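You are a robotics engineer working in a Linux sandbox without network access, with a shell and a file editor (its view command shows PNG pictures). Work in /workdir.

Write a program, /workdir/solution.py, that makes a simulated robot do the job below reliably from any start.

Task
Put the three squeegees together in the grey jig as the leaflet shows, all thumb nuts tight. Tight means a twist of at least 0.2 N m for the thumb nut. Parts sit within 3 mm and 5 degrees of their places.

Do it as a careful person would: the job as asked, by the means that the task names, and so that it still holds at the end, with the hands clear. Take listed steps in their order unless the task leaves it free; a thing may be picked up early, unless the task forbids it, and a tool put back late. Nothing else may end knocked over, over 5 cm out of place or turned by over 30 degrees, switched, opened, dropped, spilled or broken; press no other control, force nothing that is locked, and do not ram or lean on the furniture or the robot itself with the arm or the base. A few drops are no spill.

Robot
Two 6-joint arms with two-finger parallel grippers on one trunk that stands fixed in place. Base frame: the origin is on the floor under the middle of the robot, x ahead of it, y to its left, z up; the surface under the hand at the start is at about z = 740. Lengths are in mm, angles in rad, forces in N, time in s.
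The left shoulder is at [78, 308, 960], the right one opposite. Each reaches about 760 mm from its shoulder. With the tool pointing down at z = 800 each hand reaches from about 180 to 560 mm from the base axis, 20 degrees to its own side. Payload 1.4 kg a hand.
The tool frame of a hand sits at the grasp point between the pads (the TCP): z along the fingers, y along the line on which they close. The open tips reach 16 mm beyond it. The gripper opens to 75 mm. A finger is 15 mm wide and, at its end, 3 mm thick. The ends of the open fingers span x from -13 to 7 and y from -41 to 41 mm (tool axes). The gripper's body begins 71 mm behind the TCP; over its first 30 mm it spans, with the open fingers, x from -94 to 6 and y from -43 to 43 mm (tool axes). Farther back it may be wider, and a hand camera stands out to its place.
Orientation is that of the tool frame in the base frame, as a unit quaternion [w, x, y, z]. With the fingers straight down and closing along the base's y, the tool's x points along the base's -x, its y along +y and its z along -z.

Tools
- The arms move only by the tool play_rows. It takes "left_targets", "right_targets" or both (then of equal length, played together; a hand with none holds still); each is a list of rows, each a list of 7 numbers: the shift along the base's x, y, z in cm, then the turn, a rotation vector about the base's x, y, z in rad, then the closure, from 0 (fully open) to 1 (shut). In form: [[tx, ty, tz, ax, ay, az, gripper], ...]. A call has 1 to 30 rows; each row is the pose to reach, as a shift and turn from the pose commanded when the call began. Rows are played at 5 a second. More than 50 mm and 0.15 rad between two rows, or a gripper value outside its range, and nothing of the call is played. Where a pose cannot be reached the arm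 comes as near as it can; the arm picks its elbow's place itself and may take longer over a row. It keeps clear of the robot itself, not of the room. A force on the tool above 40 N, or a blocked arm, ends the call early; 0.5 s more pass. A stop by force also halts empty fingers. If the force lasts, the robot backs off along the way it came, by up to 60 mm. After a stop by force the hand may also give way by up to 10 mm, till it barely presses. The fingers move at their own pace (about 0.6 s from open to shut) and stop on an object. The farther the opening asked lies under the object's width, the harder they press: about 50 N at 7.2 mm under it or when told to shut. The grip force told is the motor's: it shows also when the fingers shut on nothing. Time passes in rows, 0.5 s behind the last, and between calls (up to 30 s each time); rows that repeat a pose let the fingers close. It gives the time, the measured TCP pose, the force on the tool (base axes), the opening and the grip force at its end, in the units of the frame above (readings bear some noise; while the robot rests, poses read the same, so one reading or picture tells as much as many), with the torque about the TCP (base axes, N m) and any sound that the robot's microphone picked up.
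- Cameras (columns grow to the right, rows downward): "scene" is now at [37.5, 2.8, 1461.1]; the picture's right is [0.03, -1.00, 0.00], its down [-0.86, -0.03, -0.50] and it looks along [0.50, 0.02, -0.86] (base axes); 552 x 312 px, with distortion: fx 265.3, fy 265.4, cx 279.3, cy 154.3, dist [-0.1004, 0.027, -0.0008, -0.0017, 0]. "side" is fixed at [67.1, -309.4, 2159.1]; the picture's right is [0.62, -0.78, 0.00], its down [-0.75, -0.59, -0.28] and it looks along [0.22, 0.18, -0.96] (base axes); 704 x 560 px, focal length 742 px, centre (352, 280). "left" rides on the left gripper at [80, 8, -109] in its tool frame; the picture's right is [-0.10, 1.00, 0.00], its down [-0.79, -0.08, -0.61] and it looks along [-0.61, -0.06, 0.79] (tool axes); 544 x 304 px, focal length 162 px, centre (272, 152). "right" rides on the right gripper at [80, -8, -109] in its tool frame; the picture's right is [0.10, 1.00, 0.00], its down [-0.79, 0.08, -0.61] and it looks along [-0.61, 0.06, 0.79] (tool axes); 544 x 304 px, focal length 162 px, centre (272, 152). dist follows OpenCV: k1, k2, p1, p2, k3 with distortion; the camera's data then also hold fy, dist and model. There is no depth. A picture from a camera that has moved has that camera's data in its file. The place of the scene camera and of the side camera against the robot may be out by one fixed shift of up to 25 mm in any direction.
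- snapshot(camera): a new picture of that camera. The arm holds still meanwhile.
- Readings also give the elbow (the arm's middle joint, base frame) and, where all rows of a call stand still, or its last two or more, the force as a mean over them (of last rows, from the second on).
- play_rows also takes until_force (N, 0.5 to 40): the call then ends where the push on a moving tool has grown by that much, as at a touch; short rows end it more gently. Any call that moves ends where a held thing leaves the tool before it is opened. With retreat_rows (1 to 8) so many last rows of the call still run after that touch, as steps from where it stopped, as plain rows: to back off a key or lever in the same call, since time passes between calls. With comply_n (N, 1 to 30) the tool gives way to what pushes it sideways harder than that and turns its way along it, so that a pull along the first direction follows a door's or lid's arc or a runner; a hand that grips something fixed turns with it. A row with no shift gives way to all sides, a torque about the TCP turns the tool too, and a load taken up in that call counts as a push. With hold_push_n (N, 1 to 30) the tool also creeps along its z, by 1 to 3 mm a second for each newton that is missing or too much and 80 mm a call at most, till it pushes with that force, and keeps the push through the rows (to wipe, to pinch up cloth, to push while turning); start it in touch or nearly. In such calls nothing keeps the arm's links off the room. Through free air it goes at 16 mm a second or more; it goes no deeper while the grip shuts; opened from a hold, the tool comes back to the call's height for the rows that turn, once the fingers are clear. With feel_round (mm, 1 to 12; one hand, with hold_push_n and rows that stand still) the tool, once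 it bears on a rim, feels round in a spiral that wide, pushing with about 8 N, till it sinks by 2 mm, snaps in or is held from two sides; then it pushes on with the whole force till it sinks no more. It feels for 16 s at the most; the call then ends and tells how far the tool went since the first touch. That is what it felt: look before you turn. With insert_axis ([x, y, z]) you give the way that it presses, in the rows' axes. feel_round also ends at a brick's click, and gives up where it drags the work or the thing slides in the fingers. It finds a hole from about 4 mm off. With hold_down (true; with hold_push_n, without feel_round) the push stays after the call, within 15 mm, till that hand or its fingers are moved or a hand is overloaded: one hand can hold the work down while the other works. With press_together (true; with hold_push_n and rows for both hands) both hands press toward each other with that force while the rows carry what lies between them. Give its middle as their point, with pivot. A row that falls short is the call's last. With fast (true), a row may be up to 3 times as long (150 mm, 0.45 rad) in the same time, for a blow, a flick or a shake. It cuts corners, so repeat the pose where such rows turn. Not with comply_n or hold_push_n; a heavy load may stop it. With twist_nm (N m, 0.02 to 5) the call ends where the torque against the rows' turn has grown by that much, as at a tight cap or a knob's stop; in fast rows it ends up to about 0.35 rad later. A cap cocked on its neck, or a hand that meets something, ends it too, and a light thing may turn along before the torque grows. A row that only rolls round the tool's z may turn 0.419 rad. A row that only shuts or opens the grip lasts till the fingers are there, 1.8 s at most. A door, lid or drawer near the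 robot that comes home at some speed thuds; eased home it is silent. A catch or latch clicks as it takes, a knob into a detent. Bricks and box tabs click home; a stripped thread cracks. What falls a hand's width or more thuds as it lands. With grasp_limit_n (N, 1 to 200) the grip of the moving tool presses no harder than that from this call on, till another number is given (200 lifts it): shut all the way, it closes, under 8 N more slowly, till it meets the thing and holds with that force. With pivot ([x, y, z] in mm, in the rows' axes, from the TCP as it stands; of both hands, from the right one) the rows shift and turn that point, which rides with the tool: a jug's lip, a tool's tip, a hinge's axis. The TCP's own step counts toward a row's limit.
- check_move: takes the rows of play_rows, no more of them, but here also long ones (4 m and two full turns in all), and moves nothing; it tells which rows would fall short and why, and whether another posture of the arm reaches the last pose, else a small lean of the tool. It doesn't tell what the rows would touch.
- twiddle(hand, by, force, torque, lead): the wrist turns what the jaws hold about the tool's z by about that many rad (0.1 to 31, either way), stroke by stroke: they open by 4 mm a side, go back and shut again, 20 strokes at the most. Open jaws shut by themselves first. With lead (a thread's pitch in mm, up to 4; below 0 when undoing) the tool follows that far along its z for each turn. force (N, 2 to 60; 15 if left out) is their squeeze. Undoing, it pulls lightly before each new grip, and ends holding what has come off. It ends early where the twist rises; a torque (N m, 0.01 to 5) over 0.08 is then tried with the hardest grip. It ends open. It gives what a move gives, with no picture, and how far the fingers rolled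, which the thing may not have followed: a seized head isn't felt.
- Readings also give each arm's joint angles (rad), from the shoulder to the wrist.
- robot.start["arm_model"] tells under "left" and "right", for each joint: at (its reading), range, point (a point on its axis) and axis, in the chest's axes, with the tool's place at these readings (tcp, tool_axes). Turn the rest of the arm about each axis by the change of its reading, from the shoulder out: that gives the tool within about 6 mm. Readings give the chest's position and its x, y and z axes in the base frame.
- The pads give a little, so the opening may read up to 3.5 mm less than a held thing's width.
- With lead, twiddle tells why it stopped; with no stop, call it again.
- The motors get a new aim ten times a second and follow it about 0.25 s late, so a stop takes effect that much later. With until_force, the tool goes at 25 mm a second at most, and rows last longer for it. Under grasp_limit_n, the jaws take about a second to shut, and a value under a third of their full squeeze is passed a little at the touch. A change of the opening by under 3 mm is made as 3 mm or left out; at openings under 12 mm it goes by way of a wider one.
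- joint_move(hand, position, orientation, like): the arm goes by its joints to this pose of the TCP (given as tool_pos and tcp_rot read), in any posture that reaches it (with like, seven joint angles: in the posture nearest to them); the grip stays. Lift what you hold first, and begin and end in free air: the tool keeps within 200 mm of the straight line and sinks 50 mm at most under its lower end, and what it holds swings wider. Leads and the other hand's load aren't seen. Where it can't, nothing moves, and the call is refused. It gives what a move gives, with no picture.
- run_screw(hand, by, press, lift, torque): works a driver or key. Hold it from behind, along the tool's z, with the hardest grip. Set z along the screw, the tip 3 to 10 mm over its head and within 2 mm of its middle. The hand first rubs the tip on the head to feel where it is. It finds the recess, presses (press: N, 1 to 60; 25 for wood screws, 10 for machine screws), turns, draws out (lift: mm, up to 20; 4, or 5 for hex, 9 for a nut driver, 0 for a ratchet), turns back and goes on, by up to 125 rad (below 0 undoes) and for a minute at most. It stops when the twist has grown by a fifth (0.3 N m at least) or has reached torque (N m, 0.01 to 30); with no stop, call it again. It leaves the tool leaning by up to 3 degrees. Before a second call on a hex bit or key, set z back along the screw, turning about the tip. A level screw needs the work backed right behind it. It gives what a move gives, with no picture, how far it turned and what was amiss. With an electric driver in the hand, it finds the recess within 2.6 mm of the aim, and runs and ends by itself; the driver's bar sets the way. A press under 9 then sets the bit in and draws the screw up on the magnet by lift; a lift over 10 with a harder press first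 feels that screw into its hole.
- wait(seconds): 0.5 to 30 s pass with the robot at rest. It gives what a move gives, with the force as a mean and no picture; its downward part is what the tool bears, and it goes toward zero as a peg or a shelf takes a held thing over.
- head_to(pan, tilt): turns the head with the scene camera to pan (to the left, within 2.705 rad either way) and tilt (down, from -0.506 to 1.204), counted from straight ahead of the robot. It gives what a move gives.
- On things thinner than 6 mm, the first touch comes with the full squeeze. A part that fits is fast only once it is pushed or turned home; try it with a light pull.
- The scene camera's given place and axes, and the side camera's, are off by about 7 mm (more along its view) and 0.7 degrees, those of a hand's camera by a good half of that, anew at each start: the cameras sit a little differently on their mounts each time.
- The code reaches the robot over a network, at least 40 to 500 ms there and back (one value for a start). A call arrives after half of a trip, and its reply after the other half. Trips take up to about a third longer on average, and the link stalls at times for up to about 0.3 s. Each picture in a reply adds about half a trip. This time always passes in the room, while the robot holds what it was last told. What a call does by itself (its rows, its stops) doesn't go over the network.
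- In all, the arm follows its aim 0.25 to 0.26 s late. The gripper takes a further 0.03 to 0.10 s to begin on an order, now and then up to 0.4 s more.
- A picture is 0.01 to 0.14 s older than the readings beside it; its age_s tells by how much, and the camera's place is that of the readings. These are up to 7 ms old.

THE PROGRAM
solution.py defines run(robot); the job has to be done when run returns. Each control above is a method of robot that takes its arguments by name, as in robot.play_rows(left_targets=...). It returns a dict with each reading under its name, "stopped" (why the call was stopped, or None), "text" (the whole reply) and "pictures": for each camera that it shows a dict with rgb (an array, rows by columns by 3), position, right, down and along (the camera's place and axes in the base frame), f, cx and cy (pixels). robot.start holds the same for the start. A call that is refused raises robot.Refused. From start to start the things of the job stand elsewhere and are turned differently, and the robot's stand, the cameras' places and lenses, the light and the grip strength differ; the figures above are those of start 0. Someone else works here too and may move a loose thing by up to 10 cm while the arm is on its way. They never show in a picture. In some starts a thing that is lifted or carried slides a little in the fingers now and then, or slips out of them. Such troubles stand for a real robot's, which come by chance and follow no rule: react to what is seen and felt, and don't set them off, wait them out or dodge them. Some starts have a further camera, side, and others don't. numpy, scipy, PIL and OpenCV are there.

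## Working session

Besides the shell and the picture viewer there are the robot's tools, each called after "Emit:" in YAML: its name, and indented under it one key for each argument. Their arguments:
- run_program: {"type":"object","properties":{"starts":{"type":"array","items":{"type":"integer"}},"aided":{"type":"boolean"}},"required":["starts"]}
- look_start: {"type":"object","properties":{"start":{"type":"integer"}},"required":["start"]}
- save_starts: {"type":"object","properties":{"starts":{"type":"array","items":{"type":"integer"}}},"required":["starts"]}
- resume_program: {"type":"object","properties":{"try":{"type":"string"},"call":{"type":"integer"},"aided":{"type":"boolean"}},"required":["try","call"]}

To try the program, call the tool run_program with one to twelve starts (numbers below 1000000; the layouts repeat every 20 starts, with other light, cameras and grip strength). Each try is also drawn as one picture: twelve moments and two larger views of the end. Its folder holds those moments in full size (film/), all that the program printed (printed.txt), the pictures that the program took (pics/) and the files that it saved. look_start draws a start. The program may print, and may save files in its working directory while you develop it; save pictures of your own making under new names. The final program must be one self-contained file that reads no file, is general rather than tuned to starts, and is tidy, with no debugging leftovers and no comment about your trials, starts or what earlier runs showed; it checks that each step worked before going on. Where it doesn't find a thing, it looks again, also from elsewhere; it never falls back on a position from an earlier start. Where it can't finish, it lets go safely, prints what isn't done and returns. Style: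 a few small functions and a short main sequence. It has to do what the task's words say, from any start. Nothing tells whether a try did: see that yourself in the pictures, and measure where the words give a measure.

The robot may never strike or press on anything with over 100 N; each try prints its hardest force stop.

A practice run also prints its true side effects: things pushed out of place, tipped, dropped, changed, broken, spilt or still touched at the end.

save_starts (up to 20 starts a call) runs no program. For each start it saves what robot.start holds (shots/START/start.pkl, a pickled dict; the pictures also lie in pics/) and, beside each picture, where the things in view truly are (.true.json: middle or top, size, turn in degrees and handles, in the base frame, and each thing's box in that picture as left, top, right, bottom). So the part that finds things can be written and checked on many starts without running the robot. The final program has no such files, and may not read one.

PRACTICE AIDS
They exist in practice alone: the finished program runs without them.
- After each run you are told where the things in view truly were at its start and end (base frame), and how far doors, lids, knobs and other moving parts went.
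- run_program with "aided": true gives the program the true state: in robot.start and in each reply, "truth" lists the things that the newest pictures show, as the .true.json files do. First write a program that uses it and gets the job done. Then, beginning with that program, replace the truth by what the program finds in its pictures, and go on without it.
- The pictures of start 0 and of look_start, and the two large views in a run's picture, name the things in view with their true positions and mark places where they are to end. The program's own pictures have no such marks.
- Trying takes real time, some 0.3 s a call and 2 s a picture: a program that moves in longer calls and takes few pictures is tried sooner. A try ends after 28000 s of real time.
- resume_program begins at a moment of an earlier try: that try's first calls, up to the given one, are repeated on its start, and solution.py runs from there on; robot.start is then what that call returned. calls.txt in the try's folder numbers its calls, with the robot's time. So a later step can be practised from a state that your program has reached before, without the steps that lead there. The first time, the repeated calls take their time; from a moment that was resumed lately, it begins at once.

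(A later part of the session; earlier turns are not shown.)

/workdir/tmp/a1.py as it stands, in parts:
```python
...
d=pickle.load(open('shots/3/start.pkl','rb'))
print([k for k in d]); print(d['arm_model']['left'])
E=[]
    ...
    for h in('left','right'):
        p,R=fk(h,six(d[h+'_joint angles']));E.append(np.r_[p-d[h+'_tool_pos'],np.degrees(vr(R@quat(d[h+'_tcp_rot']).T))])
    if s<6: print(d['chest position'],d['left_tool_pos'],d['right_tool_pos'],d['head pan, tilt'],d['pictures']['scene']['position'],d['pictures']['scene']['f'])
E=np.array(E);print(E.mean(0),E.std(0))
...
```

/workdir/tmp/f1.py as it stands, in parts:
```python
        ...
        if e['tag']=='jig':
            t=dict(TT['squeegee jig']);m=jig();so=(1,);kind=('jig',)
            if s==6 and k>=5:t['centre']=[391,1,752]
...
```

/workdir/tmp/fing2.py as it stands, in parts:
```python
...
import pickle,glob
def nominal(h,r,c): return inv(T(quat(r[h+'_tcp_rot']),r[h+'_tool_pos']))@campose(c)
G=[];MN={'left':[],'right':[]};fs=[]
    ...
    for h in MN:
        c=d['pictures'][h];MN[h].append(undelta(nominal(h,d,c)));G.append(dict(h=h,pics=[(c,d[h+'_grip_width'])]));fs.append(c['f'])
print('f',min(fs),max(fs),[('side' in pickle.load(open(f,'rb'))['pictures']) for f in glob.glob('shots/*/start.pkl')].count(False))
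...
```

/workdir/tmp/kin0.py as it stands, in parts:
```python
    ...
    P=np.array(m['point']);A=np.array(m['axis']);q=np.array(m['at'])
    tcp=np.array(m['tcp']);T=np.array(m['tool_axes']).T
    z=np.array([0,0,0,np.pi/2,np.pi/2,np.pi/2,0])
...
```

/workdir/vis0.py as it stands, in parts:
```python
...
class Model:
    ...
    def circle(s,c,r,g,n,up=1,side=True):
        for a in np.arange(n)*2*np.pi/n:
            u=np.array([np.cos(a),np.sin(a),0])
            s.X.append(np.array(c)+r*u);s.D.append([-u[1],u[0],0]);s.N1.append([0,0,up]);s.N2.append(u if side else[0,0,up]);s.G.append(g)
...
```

```bash
mkdir -p /workdir/dev; cd /workdir/dev; cat > core.py <<'E'
import cv2
import numpy as np
from scipy.optimize import least_squares
from scipy.spatial.transform import Rotation

DEG = np.pi / 180
TABLE, MAT, RAIL, PLATE = 740., 749., 757., 16.
LENGTHS, STUD_X, SLOT_Y, STUD_Y = (100, 150, 200), (30, 50, 70), (-89.9, 5.1, 100.1), -15
TIP = 16


class Trouble(Exception):
    """A step did not work."""


# ---------------------------------------------------------------- rigid poses

def rigid(shift=(0, 0, 0), turn=(0, 0, 0)):
    shift, turn = np.broadcast_arrays(np.array(shift, float), np.array(turn, float))
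    pose = np.zeros(shift.shape[:-1] + (4, 4))
    pose[..., :3, :3] = Rotation.from_rotvec(turn.reshape(-1, 3)).as_matrix().reshape(pose[..., :3, :3].shape)
    pose[..., :3, 3], pose[..., 3, 3] = shift, 1
    return pose


def step(six):
    return rigid(six[..., :3], six[..., 3:])


def six(pose):
    turn = Rotation.from_matrix(pose[..., :3, :3].reshape(-1, 3, 3)).as_rotvec()
    return np.concatenate([pose[..., :3, 3], turn.reshape(pose.shape[:-2] + (3,))], -1)


inv = np.linalg.inv


def apply(pose, points):
    return np.asarray(points) @ np.swapaxes(pose[..., :3, :3], -1, -2) + (
        pose[:3, 3] if pose.ndim == 2 else pose[..., None, :3, 3])


def at(x=0, y=0, z=0, yaw=0):
    return rigid((x, y, z), (0, 0, yaw))


def yaw_of(pose):
    return np.arctan2(pose[1, 0], pose[0, 0])


def unit(v):
    return v / (np.linalg.norm(v, axis=-1, keepdims=True) + 1e-9)


DOWN = rigid(turn=(0, np.pi, 0))


# ---------------------------------------------------------------- shapes

class Shape:
    """Points on a thing's edges (place, direction, the normals of the two faces) and its convex solids."""

    def __init__(self):
        self.edges, self.solids = np.zeros((0, 4, 3)), []

    def line(self, a, b, face1, face2, gap=2.5):
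        a, b = np.array(a, float), np.array(b, float)
        count = int(np.linalg.norm(b - a) / gap)
        rows = [[a + (b - a) * (k + 1) / (count + 1), unit(b - a), face1, face2] for k in range(count)]
        self.edges = np.concatenate([self.edges, np.reshape(rows, (-1, 4, 3))])
        return self

    def prism(self, profile, x0, x1, gap=2.5, solid=True):
        """A counter-clockwise (y, z) profile drawn out along x."""
        profile = np.array(profile, float)
        ahead = np.roll(profile, -1, 0)
        normals = unit(np.cross(np.c_[np.zeros(len(profile)), ahead - profile], [1, 0, 0]) * -1) * -1
        for k, (a, b) in enumerate(zip(profile, ahead)):
            self.line([x0, *a], [x1, *a], normals[k - 1], normals[k], gap)
            self.line([x0, *a], [x0, *b], normals[k], [-1, 0, 0], gap)
            self.line([x1, *a], [x1, *b], normals[k], [1, 0, 0], gap)
        if solid:
            self.solids.append(np.c_[np.r_[normals, [[-1, 0, 0], [1, 0, 0]]],
                                     -np.r_[(normals[:, 1:] * profile).sum(1), -x0, x1]])
        return self

    def block(self, x0, x1, y0, y1, z0, z1, gap=2.5):
        return self.prism([(y0, z0), (y1, z0), (y1, z1), (y0, z1)], x0, x1, gap)

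    def ring(self, centre, radius, count, face=(0, 0, 1), wall=1):
        for a in np.arange(count) * 2 * np.pi / count:
            out = np.array([np.cos(a), np.sin(a), 0])
            row = [centre + radius * out, [-out[1], out[0], 0], face, out if wall else face]
            self.edges = np.concatenate([self.edges, [row]])
        return self

    def add(self, other, pose=np.eye(4)):
        edges = other.edges @ pose[:3, :3].T
        edges[:, 0] += pose[:3, 3]
        self.edges = np.concatenate([self.edges, edges])
        self.solids += [planes @ inv(pose) for planes in other.solids]
        return self

    def hides(self, eye, points):
        hidden = np.zeros(len(points), bool)
        for planes in self.solids:
            start, slope = planes @ [*eye, 1] + .15, (points - eye) @ planes[:, :3].T + 1e-9
            cut = -start / slope
            hidden |= np.where(slope < 0, cut, 0).max(1) < np.where(slope > 0, cut, 1).min(1)
        return hidden


def jig_shape():
    jig = Shape().block(-129.4, 129.4, -149.3, 149.3, 0, PLATE, 7)
    wall = Shape().prism([(0, 0), (7.8, 0), (7.8, 7.5), (2, 7.5), (0, 5.8)], -27.7, 0, 3.1)
    for length, y in zip(LENGTHS, SLOT_Y):
        for quarter in range(4):
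            along, across = (length / 2 + .7, 28.7)[::1 - 2 * (quarter % 2)]
            for end in (along + 7.8, 19.9 - along):
                jig.add(wall, at(0, y, PLATE, quarter * np.pi / 2) @ at(end, across))
    return jig


def handle_shape(size):
    half = LENGTHS[size] / 2
    handle = Shape().prism([(-28, 0), (28, 0), (28, 15), (23, 20), (-2, 20), (-2, 8), (-28, 8)], -half, half, solid=False)
    handle.solids = Shape().block(-half, half, -28, 28, 0, 8).prism(
        [(-2, 0), (28, 0), (28, 15), (23, 20), (-2, 20)], -half, half).solids
    for x in (-STUD_X[size], STUD_X[size]):
        handle.ring(np.array([x, STUD_Y, 34]), 2.8, 12)
        handle.solids += Shape().block(x - 2, x + 2, STUD_Y - 2, STUD_Y + 2, 0, 34).solids
    return handle


def strip_shape(size, half_width, thickness, hole_y):
    strip = Shape().block(-LENGTHS[size] / 2, LENGTHS[size] / 2, -half_width, half_width, 0, thickness)
    for x in (-STUD_X[size], STUD_X[size]):
        strip.ring(np.array([x, hole_y, thickness]), 3.3, 16, wall=0)
    return strip


FINGER_BACK = [(5.74, 3, 14), (5.95, 4.52, 5), (5.24, 7.2, -8), (6.55, 11.18, -22), (6.13, 17.69, -36)]
FINGER_PAD = [(-5.24, 0, 15), (-18.3, 0, 0), (-30.96, 0, -20)]


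def finger_shape(opening):
    fingers = Shape()
    for side in (-1, 1):
        for chain in (FINGER_BACK, FINGER_PAD, [(5, 0, 16.8), (5, 3, 16.8)], [(4.5, 0, 15.35), (-5.5, 0, 15.35)]):
            points = (np.array(chain) + [0, opening / 2, 0]) * [1, side, 1]
            for a, b in zip(points, points[1:]):
                fingers.line(a, b, [1, 0, -1], [-1, 0, 1], 2)
    return fingers


# ---------------------------------------------------------------- pictures

class View:
    """A picture with its camera's pose in the room."""

    def __init__(self, picture, pose=None):
        self.data, self.rgb = picture, picture['rgb']
        self.smooth = cv2.GaussianBlur(self.rgb.astype(np.float32), (0, 0), .6)
        self.free = np.ones(self.rgb.shape[:2], np.float32)
        axes = np.transpose([picture['right'], picture['down'], picture['along']])
        self.pose = rigid(picture['position'], Rotation.from_matrix(axes).as_rotvec()) if pose is None else pose

    def pixels(self, points):
        """Points in the camera's frame -> pixels."""
        data = self.data
        x, y = (points[..., k] / np.maximum(points[..., 2], 1) for k in (0, 1))
        if 'dist' in data:
            k1, k2, p1, p2, k3 = data['dist']
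            r = np.minimum(x * x + y * y, 3)
            gain = 1 + k1 * r + k2 * r ** 2 + k3 * r ** 3
            x, y = (x * gain + 2 * p1 * x * y + p2 * (r + 2 * x * x), y * gain + p1 * (r + 2 * y * y) + 2 * p2 * x * y)
        return np.stack([data['f'] * x + data['cx'] - .5, data.get('fy', data['f']) * y + data['cy'] - .5], -1)

    def cover(self, points):
        """Leave out the part of the picture behind these points (camera frame)."""
        hull = cv2.convexHull(np.round(self.pixels(points)).astype(np.int32))
        cv2.fillConvexPoly(self.free, hull, 0)
        cv2.polylines(self.free, [hull], True, 0, 5)

    def outline(self, shape, seen):
        """The shape's edge points that show at this pose: points, pixels and normals in the picture."""
        points, along, face1, face2 = shape.edges.transpose(1, 0, 2)
        eye, local = inv(seen)[:3, 3], apply(seen, points)
        facing = [((eye - points) * face).sum(1) > 0 for face in (face1, face2)]
        spots = self.pixels(local)
        shown = np.flatnonzero((facing[0] | facing[1]) & (local[:, 2] > 20) & (sample(self.free, spots[None])[0] > .99))
        shown = shown[~shape.hides(eye, points[shown])]
        tangent = unit(self.pixels(apply(seen, points[shown] + .1 * along[shown])) - spots[shown])
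        return points[shown], spots[shown], tangent[:, ::-1] * [1, -1]

    def edges_near(self, spots, normals, reach):
        """The strongest edge within reach of each spot, along its normal: its pixel and a weight."""
        steps = np.arange(-reach - 1, reach + 1.01, .5)
        line = spots[:, None] + normals[:, None] * steps[:, None]
        colour = sum(sample(self.smooth, line + k * normals[:, None, ::-1] * [1, -1]) for k in (-1, 0, 1)) / 3
        slope = np.linalg.norm(colour[:, 2:] - colour[:, :-2], axis=2)
        before, here, after, steps = slope[:, :-2], slope[:, 1:-1], slope[:, 2:], steps[2:-2]
        score = np.where((here >= before) & (here > after), here, 0) * np.exp(-.5 * (steps / reach) ** 2)
        best = np.arange(len(spots)), score.argmax(1)
        fine = np.clip((before - after)[best] / np.minimum((before - 2 * here + after)[best], -1e-6) / 4, -.5, .5)
        return spots + normals * (steps[best[1]] + fine)[:, None], np.clip((here[best] - 4) / 20, 0, 1) * (score[best] > 0)

    def fit(self, shape, guess, spread, reaches=(5, 4, 3, 2, 2, 1.5)):
        """Fit the shape's pose (camera frame) to the picture's edges: pose, share of edges met, information."""
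        change, prior = np.zeros(6), np.diag(np.array(spread, float) ** -2)
        nudge = np.vstack([np.zeros(6), np.eye(6) * 1e-4])
        for reach in reaches:
            points, spots, normals = self.outline(shape, guess @ step(change))
            if len(points) < 12:
                return guess, 0, prior
            found, weight = self.edges_near(spots, normals, reach)
            for _ in range(3):
                miss = ((self.pixels(apply(guess @ step(change + nudge), points)) - found) * normals).sum(-1)
                slope, trust = (miss[1:] - miss[0]) * 1e4, 4 * weight / (1 + (4 * miss[0] / reach) ** 2)
                information = (slope * trust) @ slope.T
                change -= np.linalg.solve(information + prior, (slope * trust) @ miss[0] + prior @ change)
        return guess @ step(change), np.mean((abs(miss[0]) < .7) & (weight > .2)), information + prior


def sample(image, spots):
    if not spots.size:
        return np.zeros(spots.shape[:-1] + image.shape[2:])
    return cv2.remap(image, spots.astype(np.float32), None, cv2.INTER_LINEAR)


# ---------------------------------------------------------------- arms

class Arm:
    """One arm. Poses are true ones: the readings are corrected by what its camera has taught."""

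    def __init__(self, robot, side):
        self.robot, self.side, self.reply, self.closure = robot, side, robot.start, 0.
        model, chest = robot.start['arm_model'][side], np.array(robot.start['chest position'])
        self.used = [k for k, (low, high) in enumerate(model['range']) if low < high]
        self.zero, self.range, self.points, self.axes = (
            np.array(model[key])[self.used] for key in ('at', 'range', 'point', 'axis'))
        self.points, self.axes = self.points + chest, unit(self.axes)
        self.range[2, 0] = .4                                   # keep the elbow bent
        self.rest = rigid(model['tcp'] + chest, Rotation.from_matrix(np.transpose(model['tool_axes'])).as_rotvec())
        self.mount = inv(self.rest) @ View(robot.start['pictures'][side]).pose
        self.errors = np.zeros(18)                              # base (6), joints (6), camera mount (6)
        self.base = self.points[0, :2]

    def read(self, name):
        return np.array(self.reply[f'{self.side}_{name}'], float)

    def chain(self, angles):
        """The tool's pose as the motors reckon it."""
        turns = rigid(turn=self.axes * (angles - self.zero)[..., None])
        turns[..., :3, 3] = self.points - (turns[..., :3, :3] @ self.points[..., None])[..., 0]
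        pose = self.rest
        for k in range(5, -1, -1):
            pose = turns[..., k, :, :] @ pose
        return pose

    def angles(self):
        """The joint angles, refined by the finer reading of the tool's place."""
        angles = self.read('joint angles')[self.used]
        places = self.chain(angles + np.vstack([np.zeros(6), np.eye(6) * 1e-4]))[:, :3, 3]
        return angles + np.linalg.pinv((places[1:] - places[0]).T * 1e4) @ (self.read('tool_pos') - places[0])

    def tool(self, angles=None, errors=None):
        angles, errors = self.angles() if angles is None else angles, self.errors if errors is None else errors
        shoulder = rigid(self.points[1])
        return shoulder @ step(errors[..., :6]) @ inv(shoulder) @ self.chain(angles + errors[..., 6:12])

    def lens(self, errors=None):
        """The camera's pose in the tool's frame."""
        return self.mount @ step((self.errors if errors is None else errors)[..., 12:])

    def solve(self, goal):
        """Joint angles that bring the tool to the goal, or None."""
        wrist = apply(goal, [-44, 0, -240])[:2] - self.base
        heading = np.arctan2(wrist[1], wrist[0])
        roll = (yaw_of(goal) - heading) % (2 * np.pi) - np.pi
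        angles = np.array([heading * self.axes[0, 2], .6, 1.4, 1., 1.57, np.clip(roll, -2, 2) * -self.axes[0, 2]])
        low, high = self.range[:, 0] + .03, self.range[:, 1] - .03
        for _ in range(25):
            miss = six(inv(goal) @ self.tool(angles + np.vstack([np.zeros(6), np.eye(6) * 1e-5]))) * [1, 1, 1, 200, 200, 200]
            if np.linalg.norm(miss[0]) < .02:
                return angles
            change = np.linalg.lstsq((miss[1:] - miss[0]).T * 1e5, miss[0], rcond=None)[0]
            angles = np.clip(angles - change * min(1, .4 / abs(change).max()), low, high)
        return None

    def go(self, *goals, opening=None, pace=35, rest=0, **limits):
        """Move through the goals, evenly in the joints. Returns why it stopped early, or None."""
        if opening is not None:
            self.closure = float(np.clip(1 - opening / 75, 0, 1))
        path = [self.angles()]
        for goal in goals:
            angles = self.solve(goal)
            if angles is None:
                raise Trouble(f'a place is out of the {self.side} arm\'s reach')
            trial = self.chain(np.linspace(path[-1], angles, 9))
            moves = six(inv(trial[:-1]) @ trial[1:]) * 8
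            rows = max(np.linalg.norm(moves[:, :3], axis=1).max() / pace, np.linalg.norm(moves[:, 3:], axis=1).max() / .13)
            path += list(np.linspace(path[-1], angles, int(rows) + 2)[1:])
        poses = self.chain(np.array(path + path[-1:] * (rest if goals else max(rest, 1))))
        for first in range(0, len(poses) - 1, 20):
            start, ahead = poses[first], poses[first + 1:first + 21]
            turns = six(ahead @ inv(start))[:, 3:]
            rows = np.c_[(ahead[:, :3, 3] - start[:3, 3]) / 10, turns, np.full(len(ahead), self.closure)]
            self.reply = self.robot.play_rows(**{f'{self.side}_targets': rows.tolist()}, **limits)
            if self.reply['stopped']:
                return self.reply['stopped']

    def look(self):
        """A picture from the hand's camera, with the gripper itself left out."""
        view = View(self.robot.snapshot(camera=self.side)['pictures'][self.side], self.tool() @ self.lens())
        half, to_camera = self.read('grip_width') / 2, inv(self.lens())
        for side in (-1, 1):
            tip = np.array(FINGER_BACK[:3] + FINGER_PAD + [(6, 0, 17), (6, 3, 17)])
            root = np.array(FINGER_BACK[2:] + FINGER_PAD[2:] + [(6, 0, -8), (6, 33, -58), (6, 33, -71), (-60, 0, -71)])
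            for points in (tip, root):
                view.cover(apply(to_camera, (points + [0, half, 0]) * [1, side, 1]))
        view.cover(apply(to_camera, [(x, y, z) for x in (6, -94) for y in (-48, 48) for z in (-60, -100)]))
        return view
E
cat > dbg.py <<'E'
from core import *
import core,pickle,time
np.set_printoptions(precision=2,suppress=True,linewidth=170)
def draw(view,items,k=3,mask=True):
    rgb=view.rgb.astype(np.uint8)
    im=cv2.resize(rgb[...,::-1],None,fx=k,fy=k,interpolation=cv2.INTER_CUBIC)
    if mask:
        cs,_=cv2.findContours((cv2.resize(view.free,None,fx=k,fy=k)<.5).astype(np.uint8),cv2.RETR_LIST,cv2.CHAIN_APPROX_NONE);cv2.drawContours(im,cs,-1,(255,255,0),1)
    for (sh,M),col in zip(items,[(0,0,255),(255,0,255),(0,255,255),(255,0,0)]*9):
        for p in view.outline(sh,M)[1]: cv2.circle(im,tuple(np.round(((p+.5)*k-.5)*8).astype(int)),8,col,-1,cv2.LINE_AA,3)
    return im
def tpose(t): return at(*(np.array(t['centre'])-[0,0,t['size'][2]/2]),t['yaw']*DEG)
def fmt(M): 
    v=six(at(yaw=-yaw_of(M))@M);return '(%.1f %.1f %.1f y%.1f t%.1f %.1f)'%(*M[:3,3],yaw_of(M)/DEG,v[3]/DEG,v[4]/DEG)
def d6(M):
    v=six(M);return '[%.2f %.2f %.2f | %.2f %.2f %.2f]'%(*v[:3],*(v[3:]/DEG))
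E
cat > t1.py <<'E'
from dbg import *
class R:
    def __init__(s,st): s.start=st
    def snapshot(s,camera): return {'pictures':s.start['pictures']}
ims=[]
for s,h in((6,'left'),(12,'right'),(3,'left'),(25,'right')):
    d=pickle.load(open(f'../shots/{s}/start.pkl','rb'));A=Arm(R(d),h)
    print(d6(A.mount),A.angles(),A.solve(A.tool()))
    v=A.look();ims.append(draw(v,[(finger_shape(75),inv(A.lens()))],2))
cv2.imwrite('../tmp/z1.png',np.vstack([np.hstack(ims[i:i+2]) for i in(0,2)]))
t=time.time();[A.solve(at(400,-100,800,a)@DOWN) for a in np.linspace(-1,1,20)];print((time.time()-t)/20)
j=jig_shape();print(j.edges.shape,j.solids[0],j.edges[0])
E
python3 t1.py
```

```text
[79.37 7.51 -109.59 | -28.44 -31.42 91.89] [-0.46  0.09  1.64  1.4   1.58 -0.46] [-0.46  0.09  1.64  1.4   1.58 -0.46]
[81.13 -8.76 -108.93 | -30.56 -27.67 81.12] [0.61 0.4  1.42 1.32 1.57 0.61] [0.61 0.4  1.42 1.32 1.57 0.61]
[79.65 7.50 -109.52 | -28.46 -31.37 91.77] [0.19 0.12 1.58 1.45 1.57 0.19] [0.19 0.12 1.58 1.45 1.57 0.19]
[80.83 -8.74 -109.21 | -30.52 -27.66 81.09] [0.8  0.36 1.47 1.31 1.57 0.8 ] [0.8  0.36 1.47 1.31 1.57 0.8 ]
0.0005965590476989746
(1568, 4, 3) [[   0.     0.    -1.    -0. ]
 [   0.     1.     0.  -149.3]
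 [  -0.     0.     1.   -16. ]
 [   0.    -1.     0.  -149.3]
 [  -1.     0.     0.  -129.4]
 [   1.     0.     0.  -129.4]] [[-122.41 -149.3     0.  ]
 [   1.      0.      0.  ]
 [   0.     -1.      0.  ]
 [   0.      0.     -1.  ]]
```

View /workdir/tmp/z1.png

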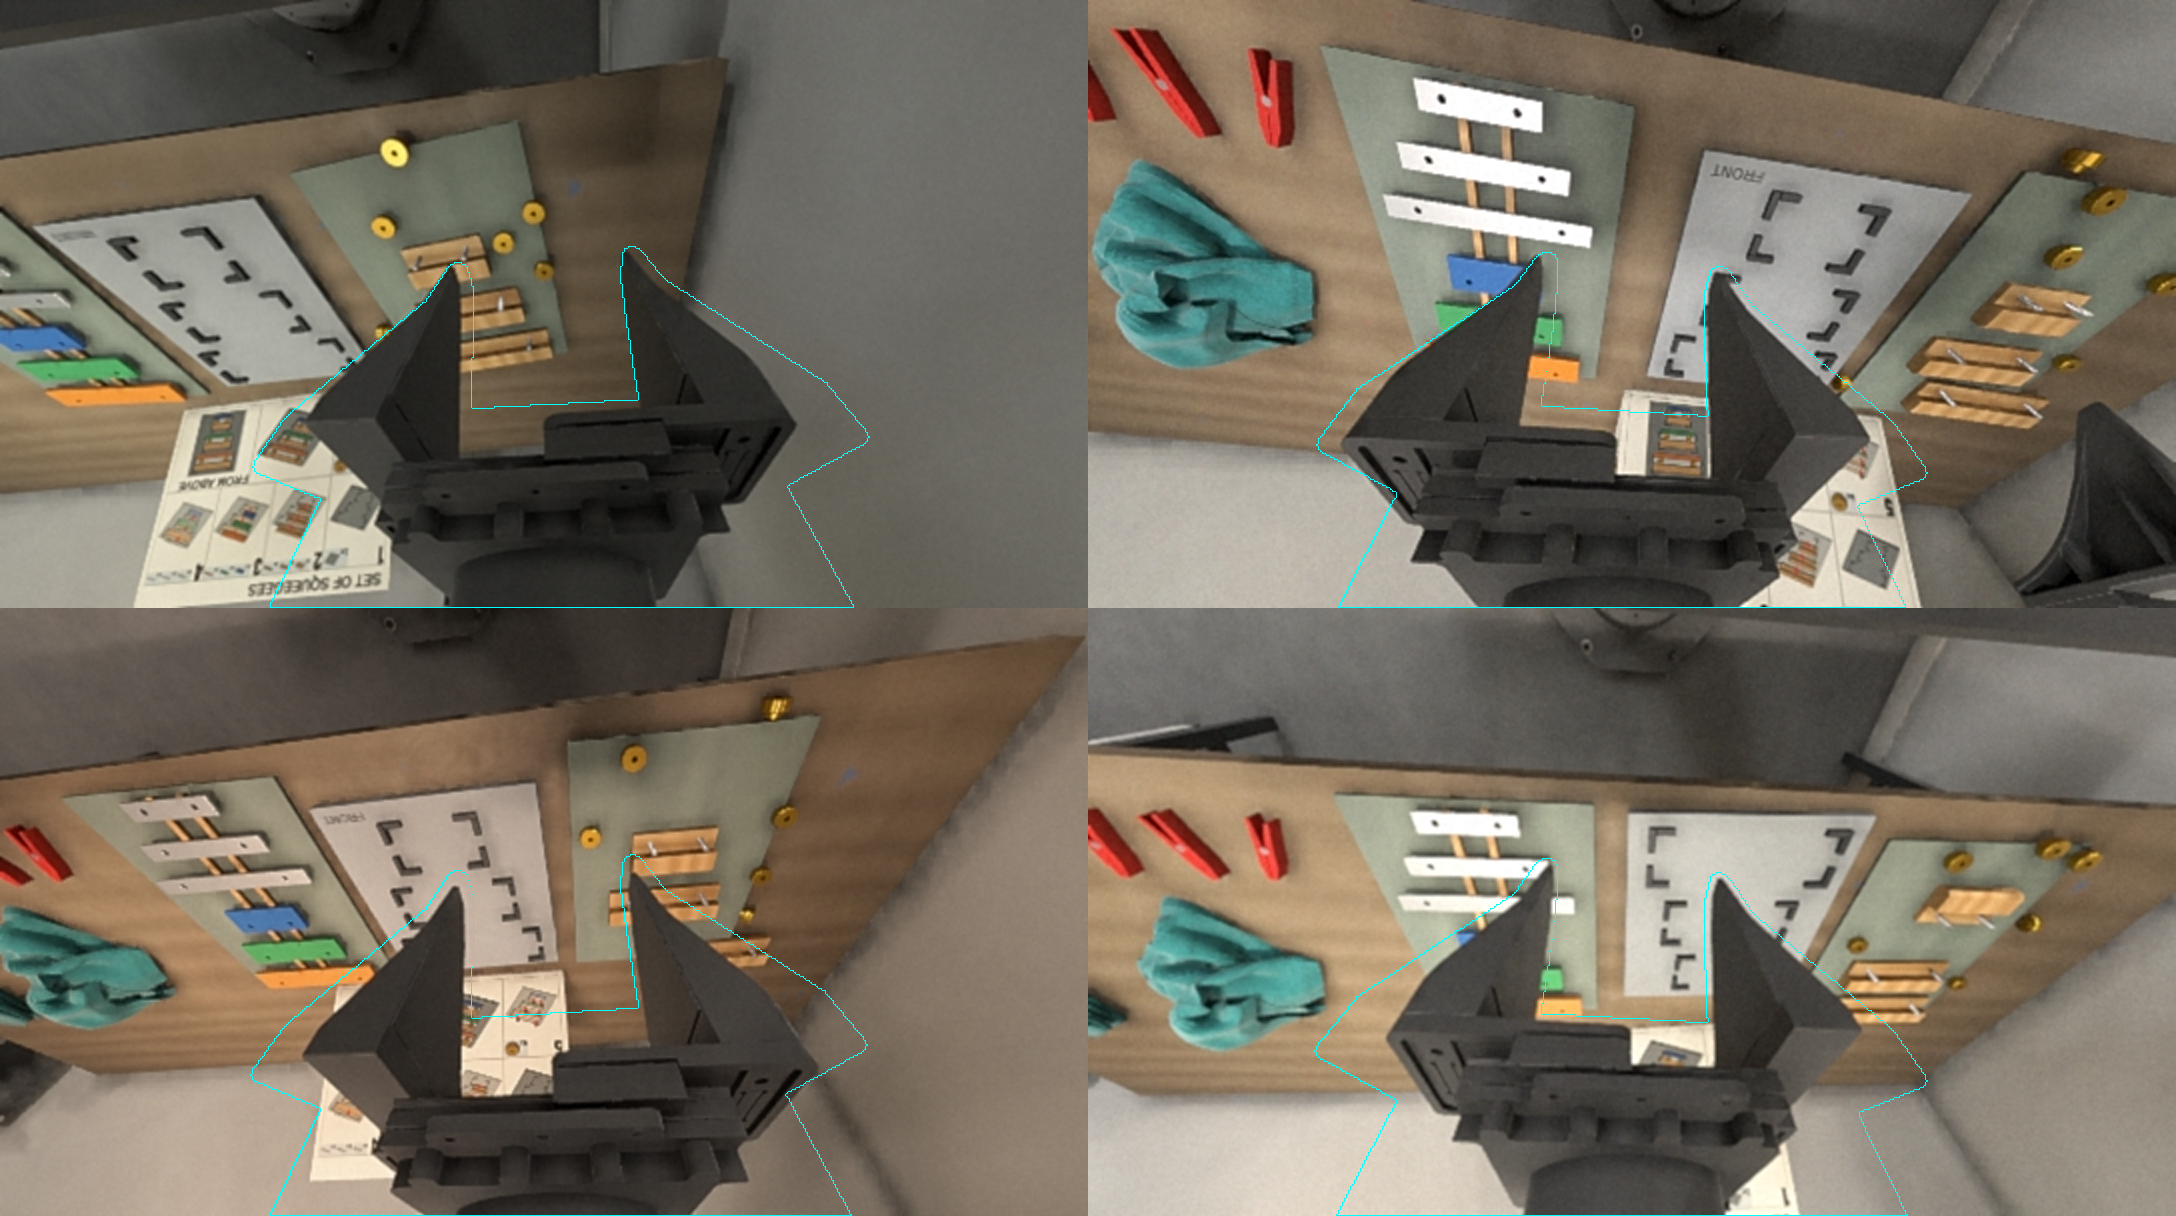

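```bash
cd /workdir/dev; sed -i 's/(6, 33, -58), (6, 33, -71)/(6, 27, -54), (6, 24, -71)/' core.py; cat > cal.py <<'E'
from core import *
JIG = jig_shape()
LOOSE = (30, 30, 30, .2, .2, .2)
FLAT = (20, 20, 1.5, .006, .006, .3)


def tool_pose(place, yaw=0, lean=0, towards=0):
    """Fingers down, turned by yaw, their tips leaning towards a heading."""
    return rigid(place, lean * np.array([np.sin(towards), -np.cos(towards), 0])) @ at(yaw=yaw) @ DOWN


def edge_scores(view, shape, guess, poses):
    """How well each of the poses near the guess (camera frame) lies on the picture's edges."""
    points, _, normals = view.outline(shape, guess)
    points, normals = points[::len(points) // 150 + 1], normals[::len(points) // 150 + 1]
    soft = cv2.GaussianBlur(np.log(view.rgb.astype(np.float32) + 12), (0, 0), 1.3)
    spots = view.pixels(apply(poses, points))
    slope = sum(sample(cv2.Sobel(soft, -1, 1 - k, k) * view.free[..., None] / 8, spots) * normals[:, k, None] for k in (0, 1))
    return np.minimum(np.linalg.norm(slope, axis=2), .15).mean(1)


def grid(*axes):
    return np.stack(np.meshgrid(*axes), -1).reshape(-1, len(axes))


def sight_jig(view, jig, wide):
    """The jig's pose in a camera whose own pose is rough."""
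    guess = inv(view.pose) @ jig
    starts = [guess]
    if wide:
        turns = grid(np.arange(-9, 9.1, .75), np.arange(-9, 9.1, .75), np.arange(-6, 6.1, 1.5)) * DEG
        poses = rigid(turn=turns) @ guess
        scores = edge_scores(view, JIG, guess, poses)
        for _ in range(4):
            starts.append(poses[scores.argmax()])
            scores[np.linalg.norm(turns - turns[scores.argmax()], axis=1) < 2 * DEG] = 0
    return max((view.fit(JIG, start, LOOSE, (8, 6, 4, 3, 2, 2, 1.5)) for start in starts), key=lambda fit: fit[1])


ERROR_SPREAD = np.r_[15, 15, 8, .015, .015, .04, [.05] * 6, 2.3, 2.3, 4.7, [.004] * 3]


def calibrate(arm, jig, log=None):
    """Learn the arm's errors from views of the jig and of its own fingers."""
    offset = jig[:2, 3] - arm.base
    heading, inward = np.arctan2(offset[1], offset[0]), -np.sign(arm.base[1])
    sightings, pictures, fingers = [], [], []

    def misses(errors):
        rows = [errors / ERROR_SPREAD]
        rows += [root @ six(inv(seen) @ inv(arm.lens(errors))) for seen, root in fingers]
        angles, seen, root = (np.array(column) for column in zip(*sightings))
        rows += list((root @ six(inv(arm.tool(angles, errors) @ arm.lens(errors) @ seen) @ jig)[..., None])[..., 0])
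        return np.concatenate(rows)

    #          reach swing height roll lean towards
    for reach, swing, height, roll, lean, towards in (
            (400, 0, 930, 0, 0, 0), (430, 0, 850, 30, 0, 0), (440, 15, 880, 85, 0, 0), (470, 12, 830, 60, 20, 0),
            (400, 8, 840, 20, 20, 90), (300, 0, 830, 0, 15, 0), (280, -20, 880, -30, 0, 0), (400, -40, 930, -75, 10, -90),
            (480, -35, 860, -100, 0, 0), (500, -20, 820, -80, 20, 0), (460, -8, 840, -50, 20, -90), (430, 0, 820, -10, 0, 0)):
        bearing = heading + inward * swing * DEG
        goal = tool_pose([*(arm.base + reach * np.array([np.cos(bearing), np.sin(bearing)])), height],
                         bearing - inward * roll * DEG, lean * DEG, bearing - inward * towards * DEG)
        if arm.solve(goal) is None:
            if log: log('unreachable', reach, swing)
            continue
        arm.go(goal, opening=75)
        view = arm.look()
        pictures.append(view.rgb)
        seen, share, information = sight_jig(view, jig, len(sightings) < 4)
        if log: log(view, seen, share)
        if share > .5:
            scatter = inv(information) + np.diag(np.square([.7, .7, .7, .0025, .0025, .0025]))
            sightings.append((arm.angles(), seen, np.linalg.cholesky(inv(scatter)).T))
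            arm.errors = least_squares(misses, arm.errors, x_scale=ERROR_SPREAD, loss='soft_l1', f_scale=2).x
    own = View({**view.data, 'rgb': np.mean(pictures, 0)})
    shape, nominal = finger_shape(arm.read('grip_width')), inv(arm.mount)
    seen, share, information = max((own.fit(shape, rigid(shift) @ nominal, (3, 3, 4, .004, .004, .004), (6, 4, 3, 2, 2, 1.5))
                                    for shift in grid((-3, 3), (-3, 3), (-5, 5))), key=lambda fit: fit[1])
    if log: log('before fingers', arm.errors[12:], six(inv(arm.mount) @ inv(seen)), share)
    if log: log(own, seen, share, shape)
    fingers.append((seen, np.linalg.cholesky(inv(inv(information) + np.diag(np.square([.2, .2, .3, .003, .003, .003])))).T))
    result = least_squares(misses, arm.errors, x_scale=ERROR_SPREAD, loss='soft_l1', f_scale=2)
    arm.errors = result.x
    return len(sightings), np.sqrt(np.mean(result.fun ** 2))


def park(arm):
    arm.go(tool_pose([260, 1.6 * arm.base[1], 960], .7 * np.sign(arm.base[1])))
E
cat > aid.py <<'E'
from dbg import *
from cal import *
class Spy:
    """keeps the truth"""
    def __init__(s,r): s.r=r;s.start=r.start;s.truth={};s.nuts=[];s.eat(r.start)
    def eat(s,rep):
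        if rep.get('truth'):
            n=[t for t in rep['truth'] if 'nut' in t['name']]
            for t in rep['truth']: s.truth[t['name'].replace('squeegee ','').replace('clamp ','')]=t
            s.nuts=n
        return rep
    def __getattr__(s,k): return lambda **kw: s.eat(getattr(s.r,k)(**kw))
    def all(s): s.snapshot(camera='side');return s
    def show(s,*names):
        s.all()
        for n in names:
            for t in (s.nuts if n=='nuts' else [s.truth[n]]): print('   T',n,t['centre'],t['yaw'],t['tilt'])
    def pose(s,n): return tpose(s.truth[n])
def state(a,t=''):
    print(t,fmt(a.tool()@DOWN),'F',a.read('contact_force'),'T',a.read('wrist_torque'),'w',a.read('grip_width'),a.read('gripper_force'),'t',a.reply['clock'],a.reply['stopped'] or '')
def save(name,im): cv2.imwrite(name+'.png',im)
def setup(robot,sides=('left','right'),verbose=False):
    import os
    r=Spy(robot);arms=[Arm(r,h) for h in('left','right')]
    for a in arms: park(a)
    for a in arms:
        if a.side not in sides: continue
        for k in range(3):
            ims=[]
            def log(*x):
                if not verbose:return
                if isinstance(x[0],str): print(*x);return
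                v,seen,share=x[:3];print(' view',round(share,2),d6(inv(jig)@v.pose@seen));ims.append(draw(v,[(x[3] if len(x)>3 else JIG,seen)],1.5))
            jig=r.all().pose('jig');res=calibrate(a,jig,log)
            print(a.side,res,a.errors[:3],a.errors[3:12]/DEG,a.errors[12:15],a.errors[15:]/DEG)
            if ims:
                while len(ims)%3: ims.append(ims[0]*0)
                save('cal_'+a.side,np.vstack([np.hstack(ims[i:i+3]) for i in range(0,len(ims),3)]))
            if np.abs(r.all().pose('jig')-jig).max()<1.5: break
            a.errors[:]=0;print('jig moved',fmt(jig),fmt(r.pose('jig')))
        park(a)
    pickle.dump([a.errors for a in arms],open('cal.pkl','wb'))
    return r,arms
def resume(robot,run):
    r=Spy(robot);s0=pickle.load(open(f'/workdir/runs/{run}/start.pkl','rb'));now=r.start;r.start=s0
    arms=[Arm(r,h) for h in('left','right')]
    for a,e in zip(arms,pickle.load(open(f'/workdir/runs/{run}/cal.pkl','rb'))): a.errors=e;a.reply=now
    return r,arms
E
cat > ../solution.py <<'E'
import sys;sys.path.insert(0,'/workdir/dev')
from aid import *
def run(robot):
    pickle.dump(dict(robot.start),open('start.pkl','wb'))
    r,(L,R)=setup(robot,verbose=True)
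E
```

```text
(no output)
```

Emit:
run_program:
  starts: [1]
  aided: true

```text
start 1: the program ran to its end; ended at 122 s after 83 calls; force stops 0; side effects: none; picture: runs/008_start1/film.png
truly, at the start (base frame, mm): squeegee jig middle [450.0, 50.0, 752.0], turned -90.0 degrees; long squeegee handle middle [576.0, 360.0, 766.0], turned -95.0 degrees; orange squeegee rubber middle [587.0, -223.0, 760.0], turned -87.0 degrees; long clamp bar middle [384.0, -235.0, 759.0], turned -87.0 degrees; medium squeegee handle middle [489.0, 367.0, 766.0], turned -95.0 degrees; green squeegee rubber middle [519.0, -227.0, 760.0], turned -87.0 degrees; medium clamp bar middle [334.0, -238.0, 759.0], turned -87.0 degrees; short squeegee handle middle [402.0, 375.0, 766.0], turned -95.0 degrees; blue squeegee rubber middle [451.0, -231.0, 760.0], turned -87.0 degrees; short clamp bar middle [284.0, -241.0, 759.0], turned -87.0 degrees; thumb nut middle [367.0, 484.0, 757.0], turned 55.0 degrees; thumb nut middle [332.0, 377.0, 757.0], turned -73.0 degrees; thumb nut middle [495.0, 478.0, 757.0], turned -47.0 degrees; thumb nut middle [293.0, 330.0, 757.0], turned 109.0 degrees; thumb nut middle [396.0, 257.0, 757.0], turned 120.0 degrees; thumb nut middle [347.0, 246.0, 752.0], turned 173.0 degrees
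truly, at the end (base frame, mm): squeegee jig middle [390.0, 91.0, 752.0], turned -90.0 degrees; long squeegee handle middle [576.0, 360.0, 766.0], turned -95.0 degrees; orange squeegee rubber middle [587.0, -223.0, 760.0], turned -87.0 degrees; long clamp bar middle [384.0, -235.0, 759.0], turned -87.0 degrees; medium squeegee handle middle [489.0, 367.0, 766.0], turned -95.0 degrees; green squeegee rubber middle [519.0, -227.0, 760.0], turned -87.0 degrees; medium clamp bar middle [334.0, -238.0, 759.0], turned -87.0 degrees; short squeegee handle middle [402.0, 375.0, 766.0], turned -95.0 degrees; blue squeegee rubber middle [451.0, -231.0, 760.0], turned -87.0 degrees; short clamp bar middle [284.0, -241.0, 759.0], turned -87.0 degrees; thumb nut middle [367.0, 484.0, 757.0], turned 55.0 degrees; thumb nut middle [332.0, 377.0, 757.0], turned -73.0 degrees; thumb nut middle [495.0, 478.0, 757.0], turned -47.0 degrees; thumb nut middle [293.0, 330.0, 757.0], turned 109.0 degrees; thumb nut middle [396.0, 257.0, 757.0], turned 120.0 degrees; thumb nut middle [347.0, 246.0, 752.0], turned 173.0 degrees
0.25 [4.21 -1.24 -30.08 | -0.83 0.32 -2.28]
 view 0.29 [-25.69 -41.43 -33.45 | -1.49 0.57 -0.62]
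 view 0.81 [-39.02 -57.75 2.81 | 0.09 -0.26 -0.43]
 view 0.46 [8.29 -24.01 1.10 | -17.65 -5.75 -19.68]
 view 0.23 [-4.80 -3.90 -2.78 | -0.89 -0.37 -2.50]
 view 0.13 [-2.99 1.57 2.28 | 5.32 0.64 2.11]
 view 0.08 [-5.07 0.50 -2.55 | -2.87 -7.29 -2.36]
before fingers [  1.65 -10.23  -1.71   0.01   0.01   0.  ] [-0.61  1.03  8.64 -0.    0.    0.01] 1.0
 view 1.0 [-32.14 -43.99 82.85 | -74.87 162.43 -4.26]
left (4, np.float64(5.128795688326401)) [ 88.27  70.23 -22.18] [ 1.47 -1.47 -5.4  10.13 -5.38  4.25  0.41  0.01 13.65] [-1.44  1.45  8.57] [0.27 0.4  0.33]
jig moved (450.0 50.0 740.0 y-90.0 t0.0 0.0) (390.0 91.0 740.0 y-90.0 t0.0 0.0)
 view 0.81 [0.96 -10.48 7.54 | -1.46 -1.57 1.46]
 view 0.84 [2.33 -0.57 0.18 | 0.30 -0.03 0.28]
 view 0.78 [3.33 -2.77 0.04 | -0.27 -0.11 0.02]
 view 0.8 [0.45 -2.45 -0.38 | -0.09 -0.40 0.41]
 view 0.84 [-0.87 -0.75 -0.12 | -0.05 0.33 -0.31]
 view 0.81 [1.19 -1.68 -0.84 | -0.02 -0.07 -0.12]
 view 0.82 [-0.17 -1.29 -0.87 | -0.25 0.19 -0.15]
 view 0.8 [0.17 1.04 0.70 | -0.08 -0.20 -0.02]
 view 0.9 [-1.50 0.52 2.44 | -0.25 -1.45 -0.16]
 view 0.86 [-1.43 2.04 0.63 | 0.43 0.11 0.19]
 view 0.84 [1.46 -0.97 0.33 | -0.19 -0.12 -0.07]
 view 0.9 [-0.13 1.02 0.26 | 0.22 -0.01 0.22]
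before fingers [-0.59  3.62  5.98  0.    0.    0.  ] [-0.62  1.03  8.62 -0.    0.    0.01] 1.0
 view 1.0 [17.91 28.03 89.74 | -74.84 162.57 -4.03]
left (12, np.float64(0.9262262218812786)) [-3.29 -2.9   2.27] [ 0.22 -0.79 -0.05  0.13  0.91  0.22 -0.92  1.44 -1.26] [-0.56  1.28  8.39] [0.01 0.02 0.17]
 view 0.71 [-4.89 -2.96 2.52 | -1.47 2.95 -4.31]
 view 0.8 [-0.09 -2.85 -1.97 | -0.45 -0.34 -0.09]
 view 0.77 [-1.03 0.38 -1.95 | -0.01 -0.23 0.38]
 view 0.75 [-2.48 2.12 0.99 | 0.17 0.20 -0.15]
 view 0.8 [0.21 -2.22 -0.28 | -0.01 0.07 0.40]
 view 0.7 [0.58 -2.90 -2.93 | -0.06 0.13 0.18]
 view 0.57 [-12.71 16.26 -10.47 | 9.25 3.09 -6.76]
 view 0.77 [-1.12 2.35 1.21 | -0.33 -0.00 -0.02]
 view 0.6 [-37.48 -19.64 22.72 | -2.65 42.77 1.03]
 view 0.75 [2.97 2.61 0.64 | 0.46 0.09 0.13]
 view 0.77 [0.03 -4.37 0.61 | -0.30 -0.22 0.14]
 view 0.77 [1.18 0.41 -0.10 | -0.04 -0.11 -0.16]
before fingers [-0.33  4.31 -2.12  0.    0.    0.  ] [-0.22  2.18 -0.64  0.    0.    0.01] 1.0
 view 1.0 [60.74 -58.91 80.11 | 169.35 -51.35 -3.28]
right (12, np.float64(8.649352381825777)) [5.43 1.18 1.27] [-0.54 -0.58  0.47  0.79  0.44 -0.13  0.63  2.66 -2.95] [-0.35  2.63 -0.72] [0.17 0.21 0.27]
```

```bash
cd /workdir; python3 -c "
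import cv2
a=cv2.imread('runs/008_start1/cal_right.png');cv2.imwrite('tmp/z1.png',cv2.resize(a,None,fx=.65,fy=.65,interpolation=cv2.INTER_AREA))"; cat runs/008_start1/calls.txt | head -20
```

```text
1 3.1 s play_rows
2 5.2 s play_rows
3 5.6 s snapshot
4 9.9 s play_rows
5 10.3 s snapshot
6 12.9 s play_rows
7 13.2 s snapshot
8 15.8 s play_rows
9 16.1 s snapshot
10 18.5 s play_rows
11 18.9 s snapshot
12 21.6 s play_rows
13 22.0 s snapshot
14 24.2 s play_rows
15 24.6 s snapshot
16 26.7 s play_rows
17 27.1 s snapshot
18 29.7 s play_rows
19 30.1 s snapshot
20 32.5 s play_rows
```

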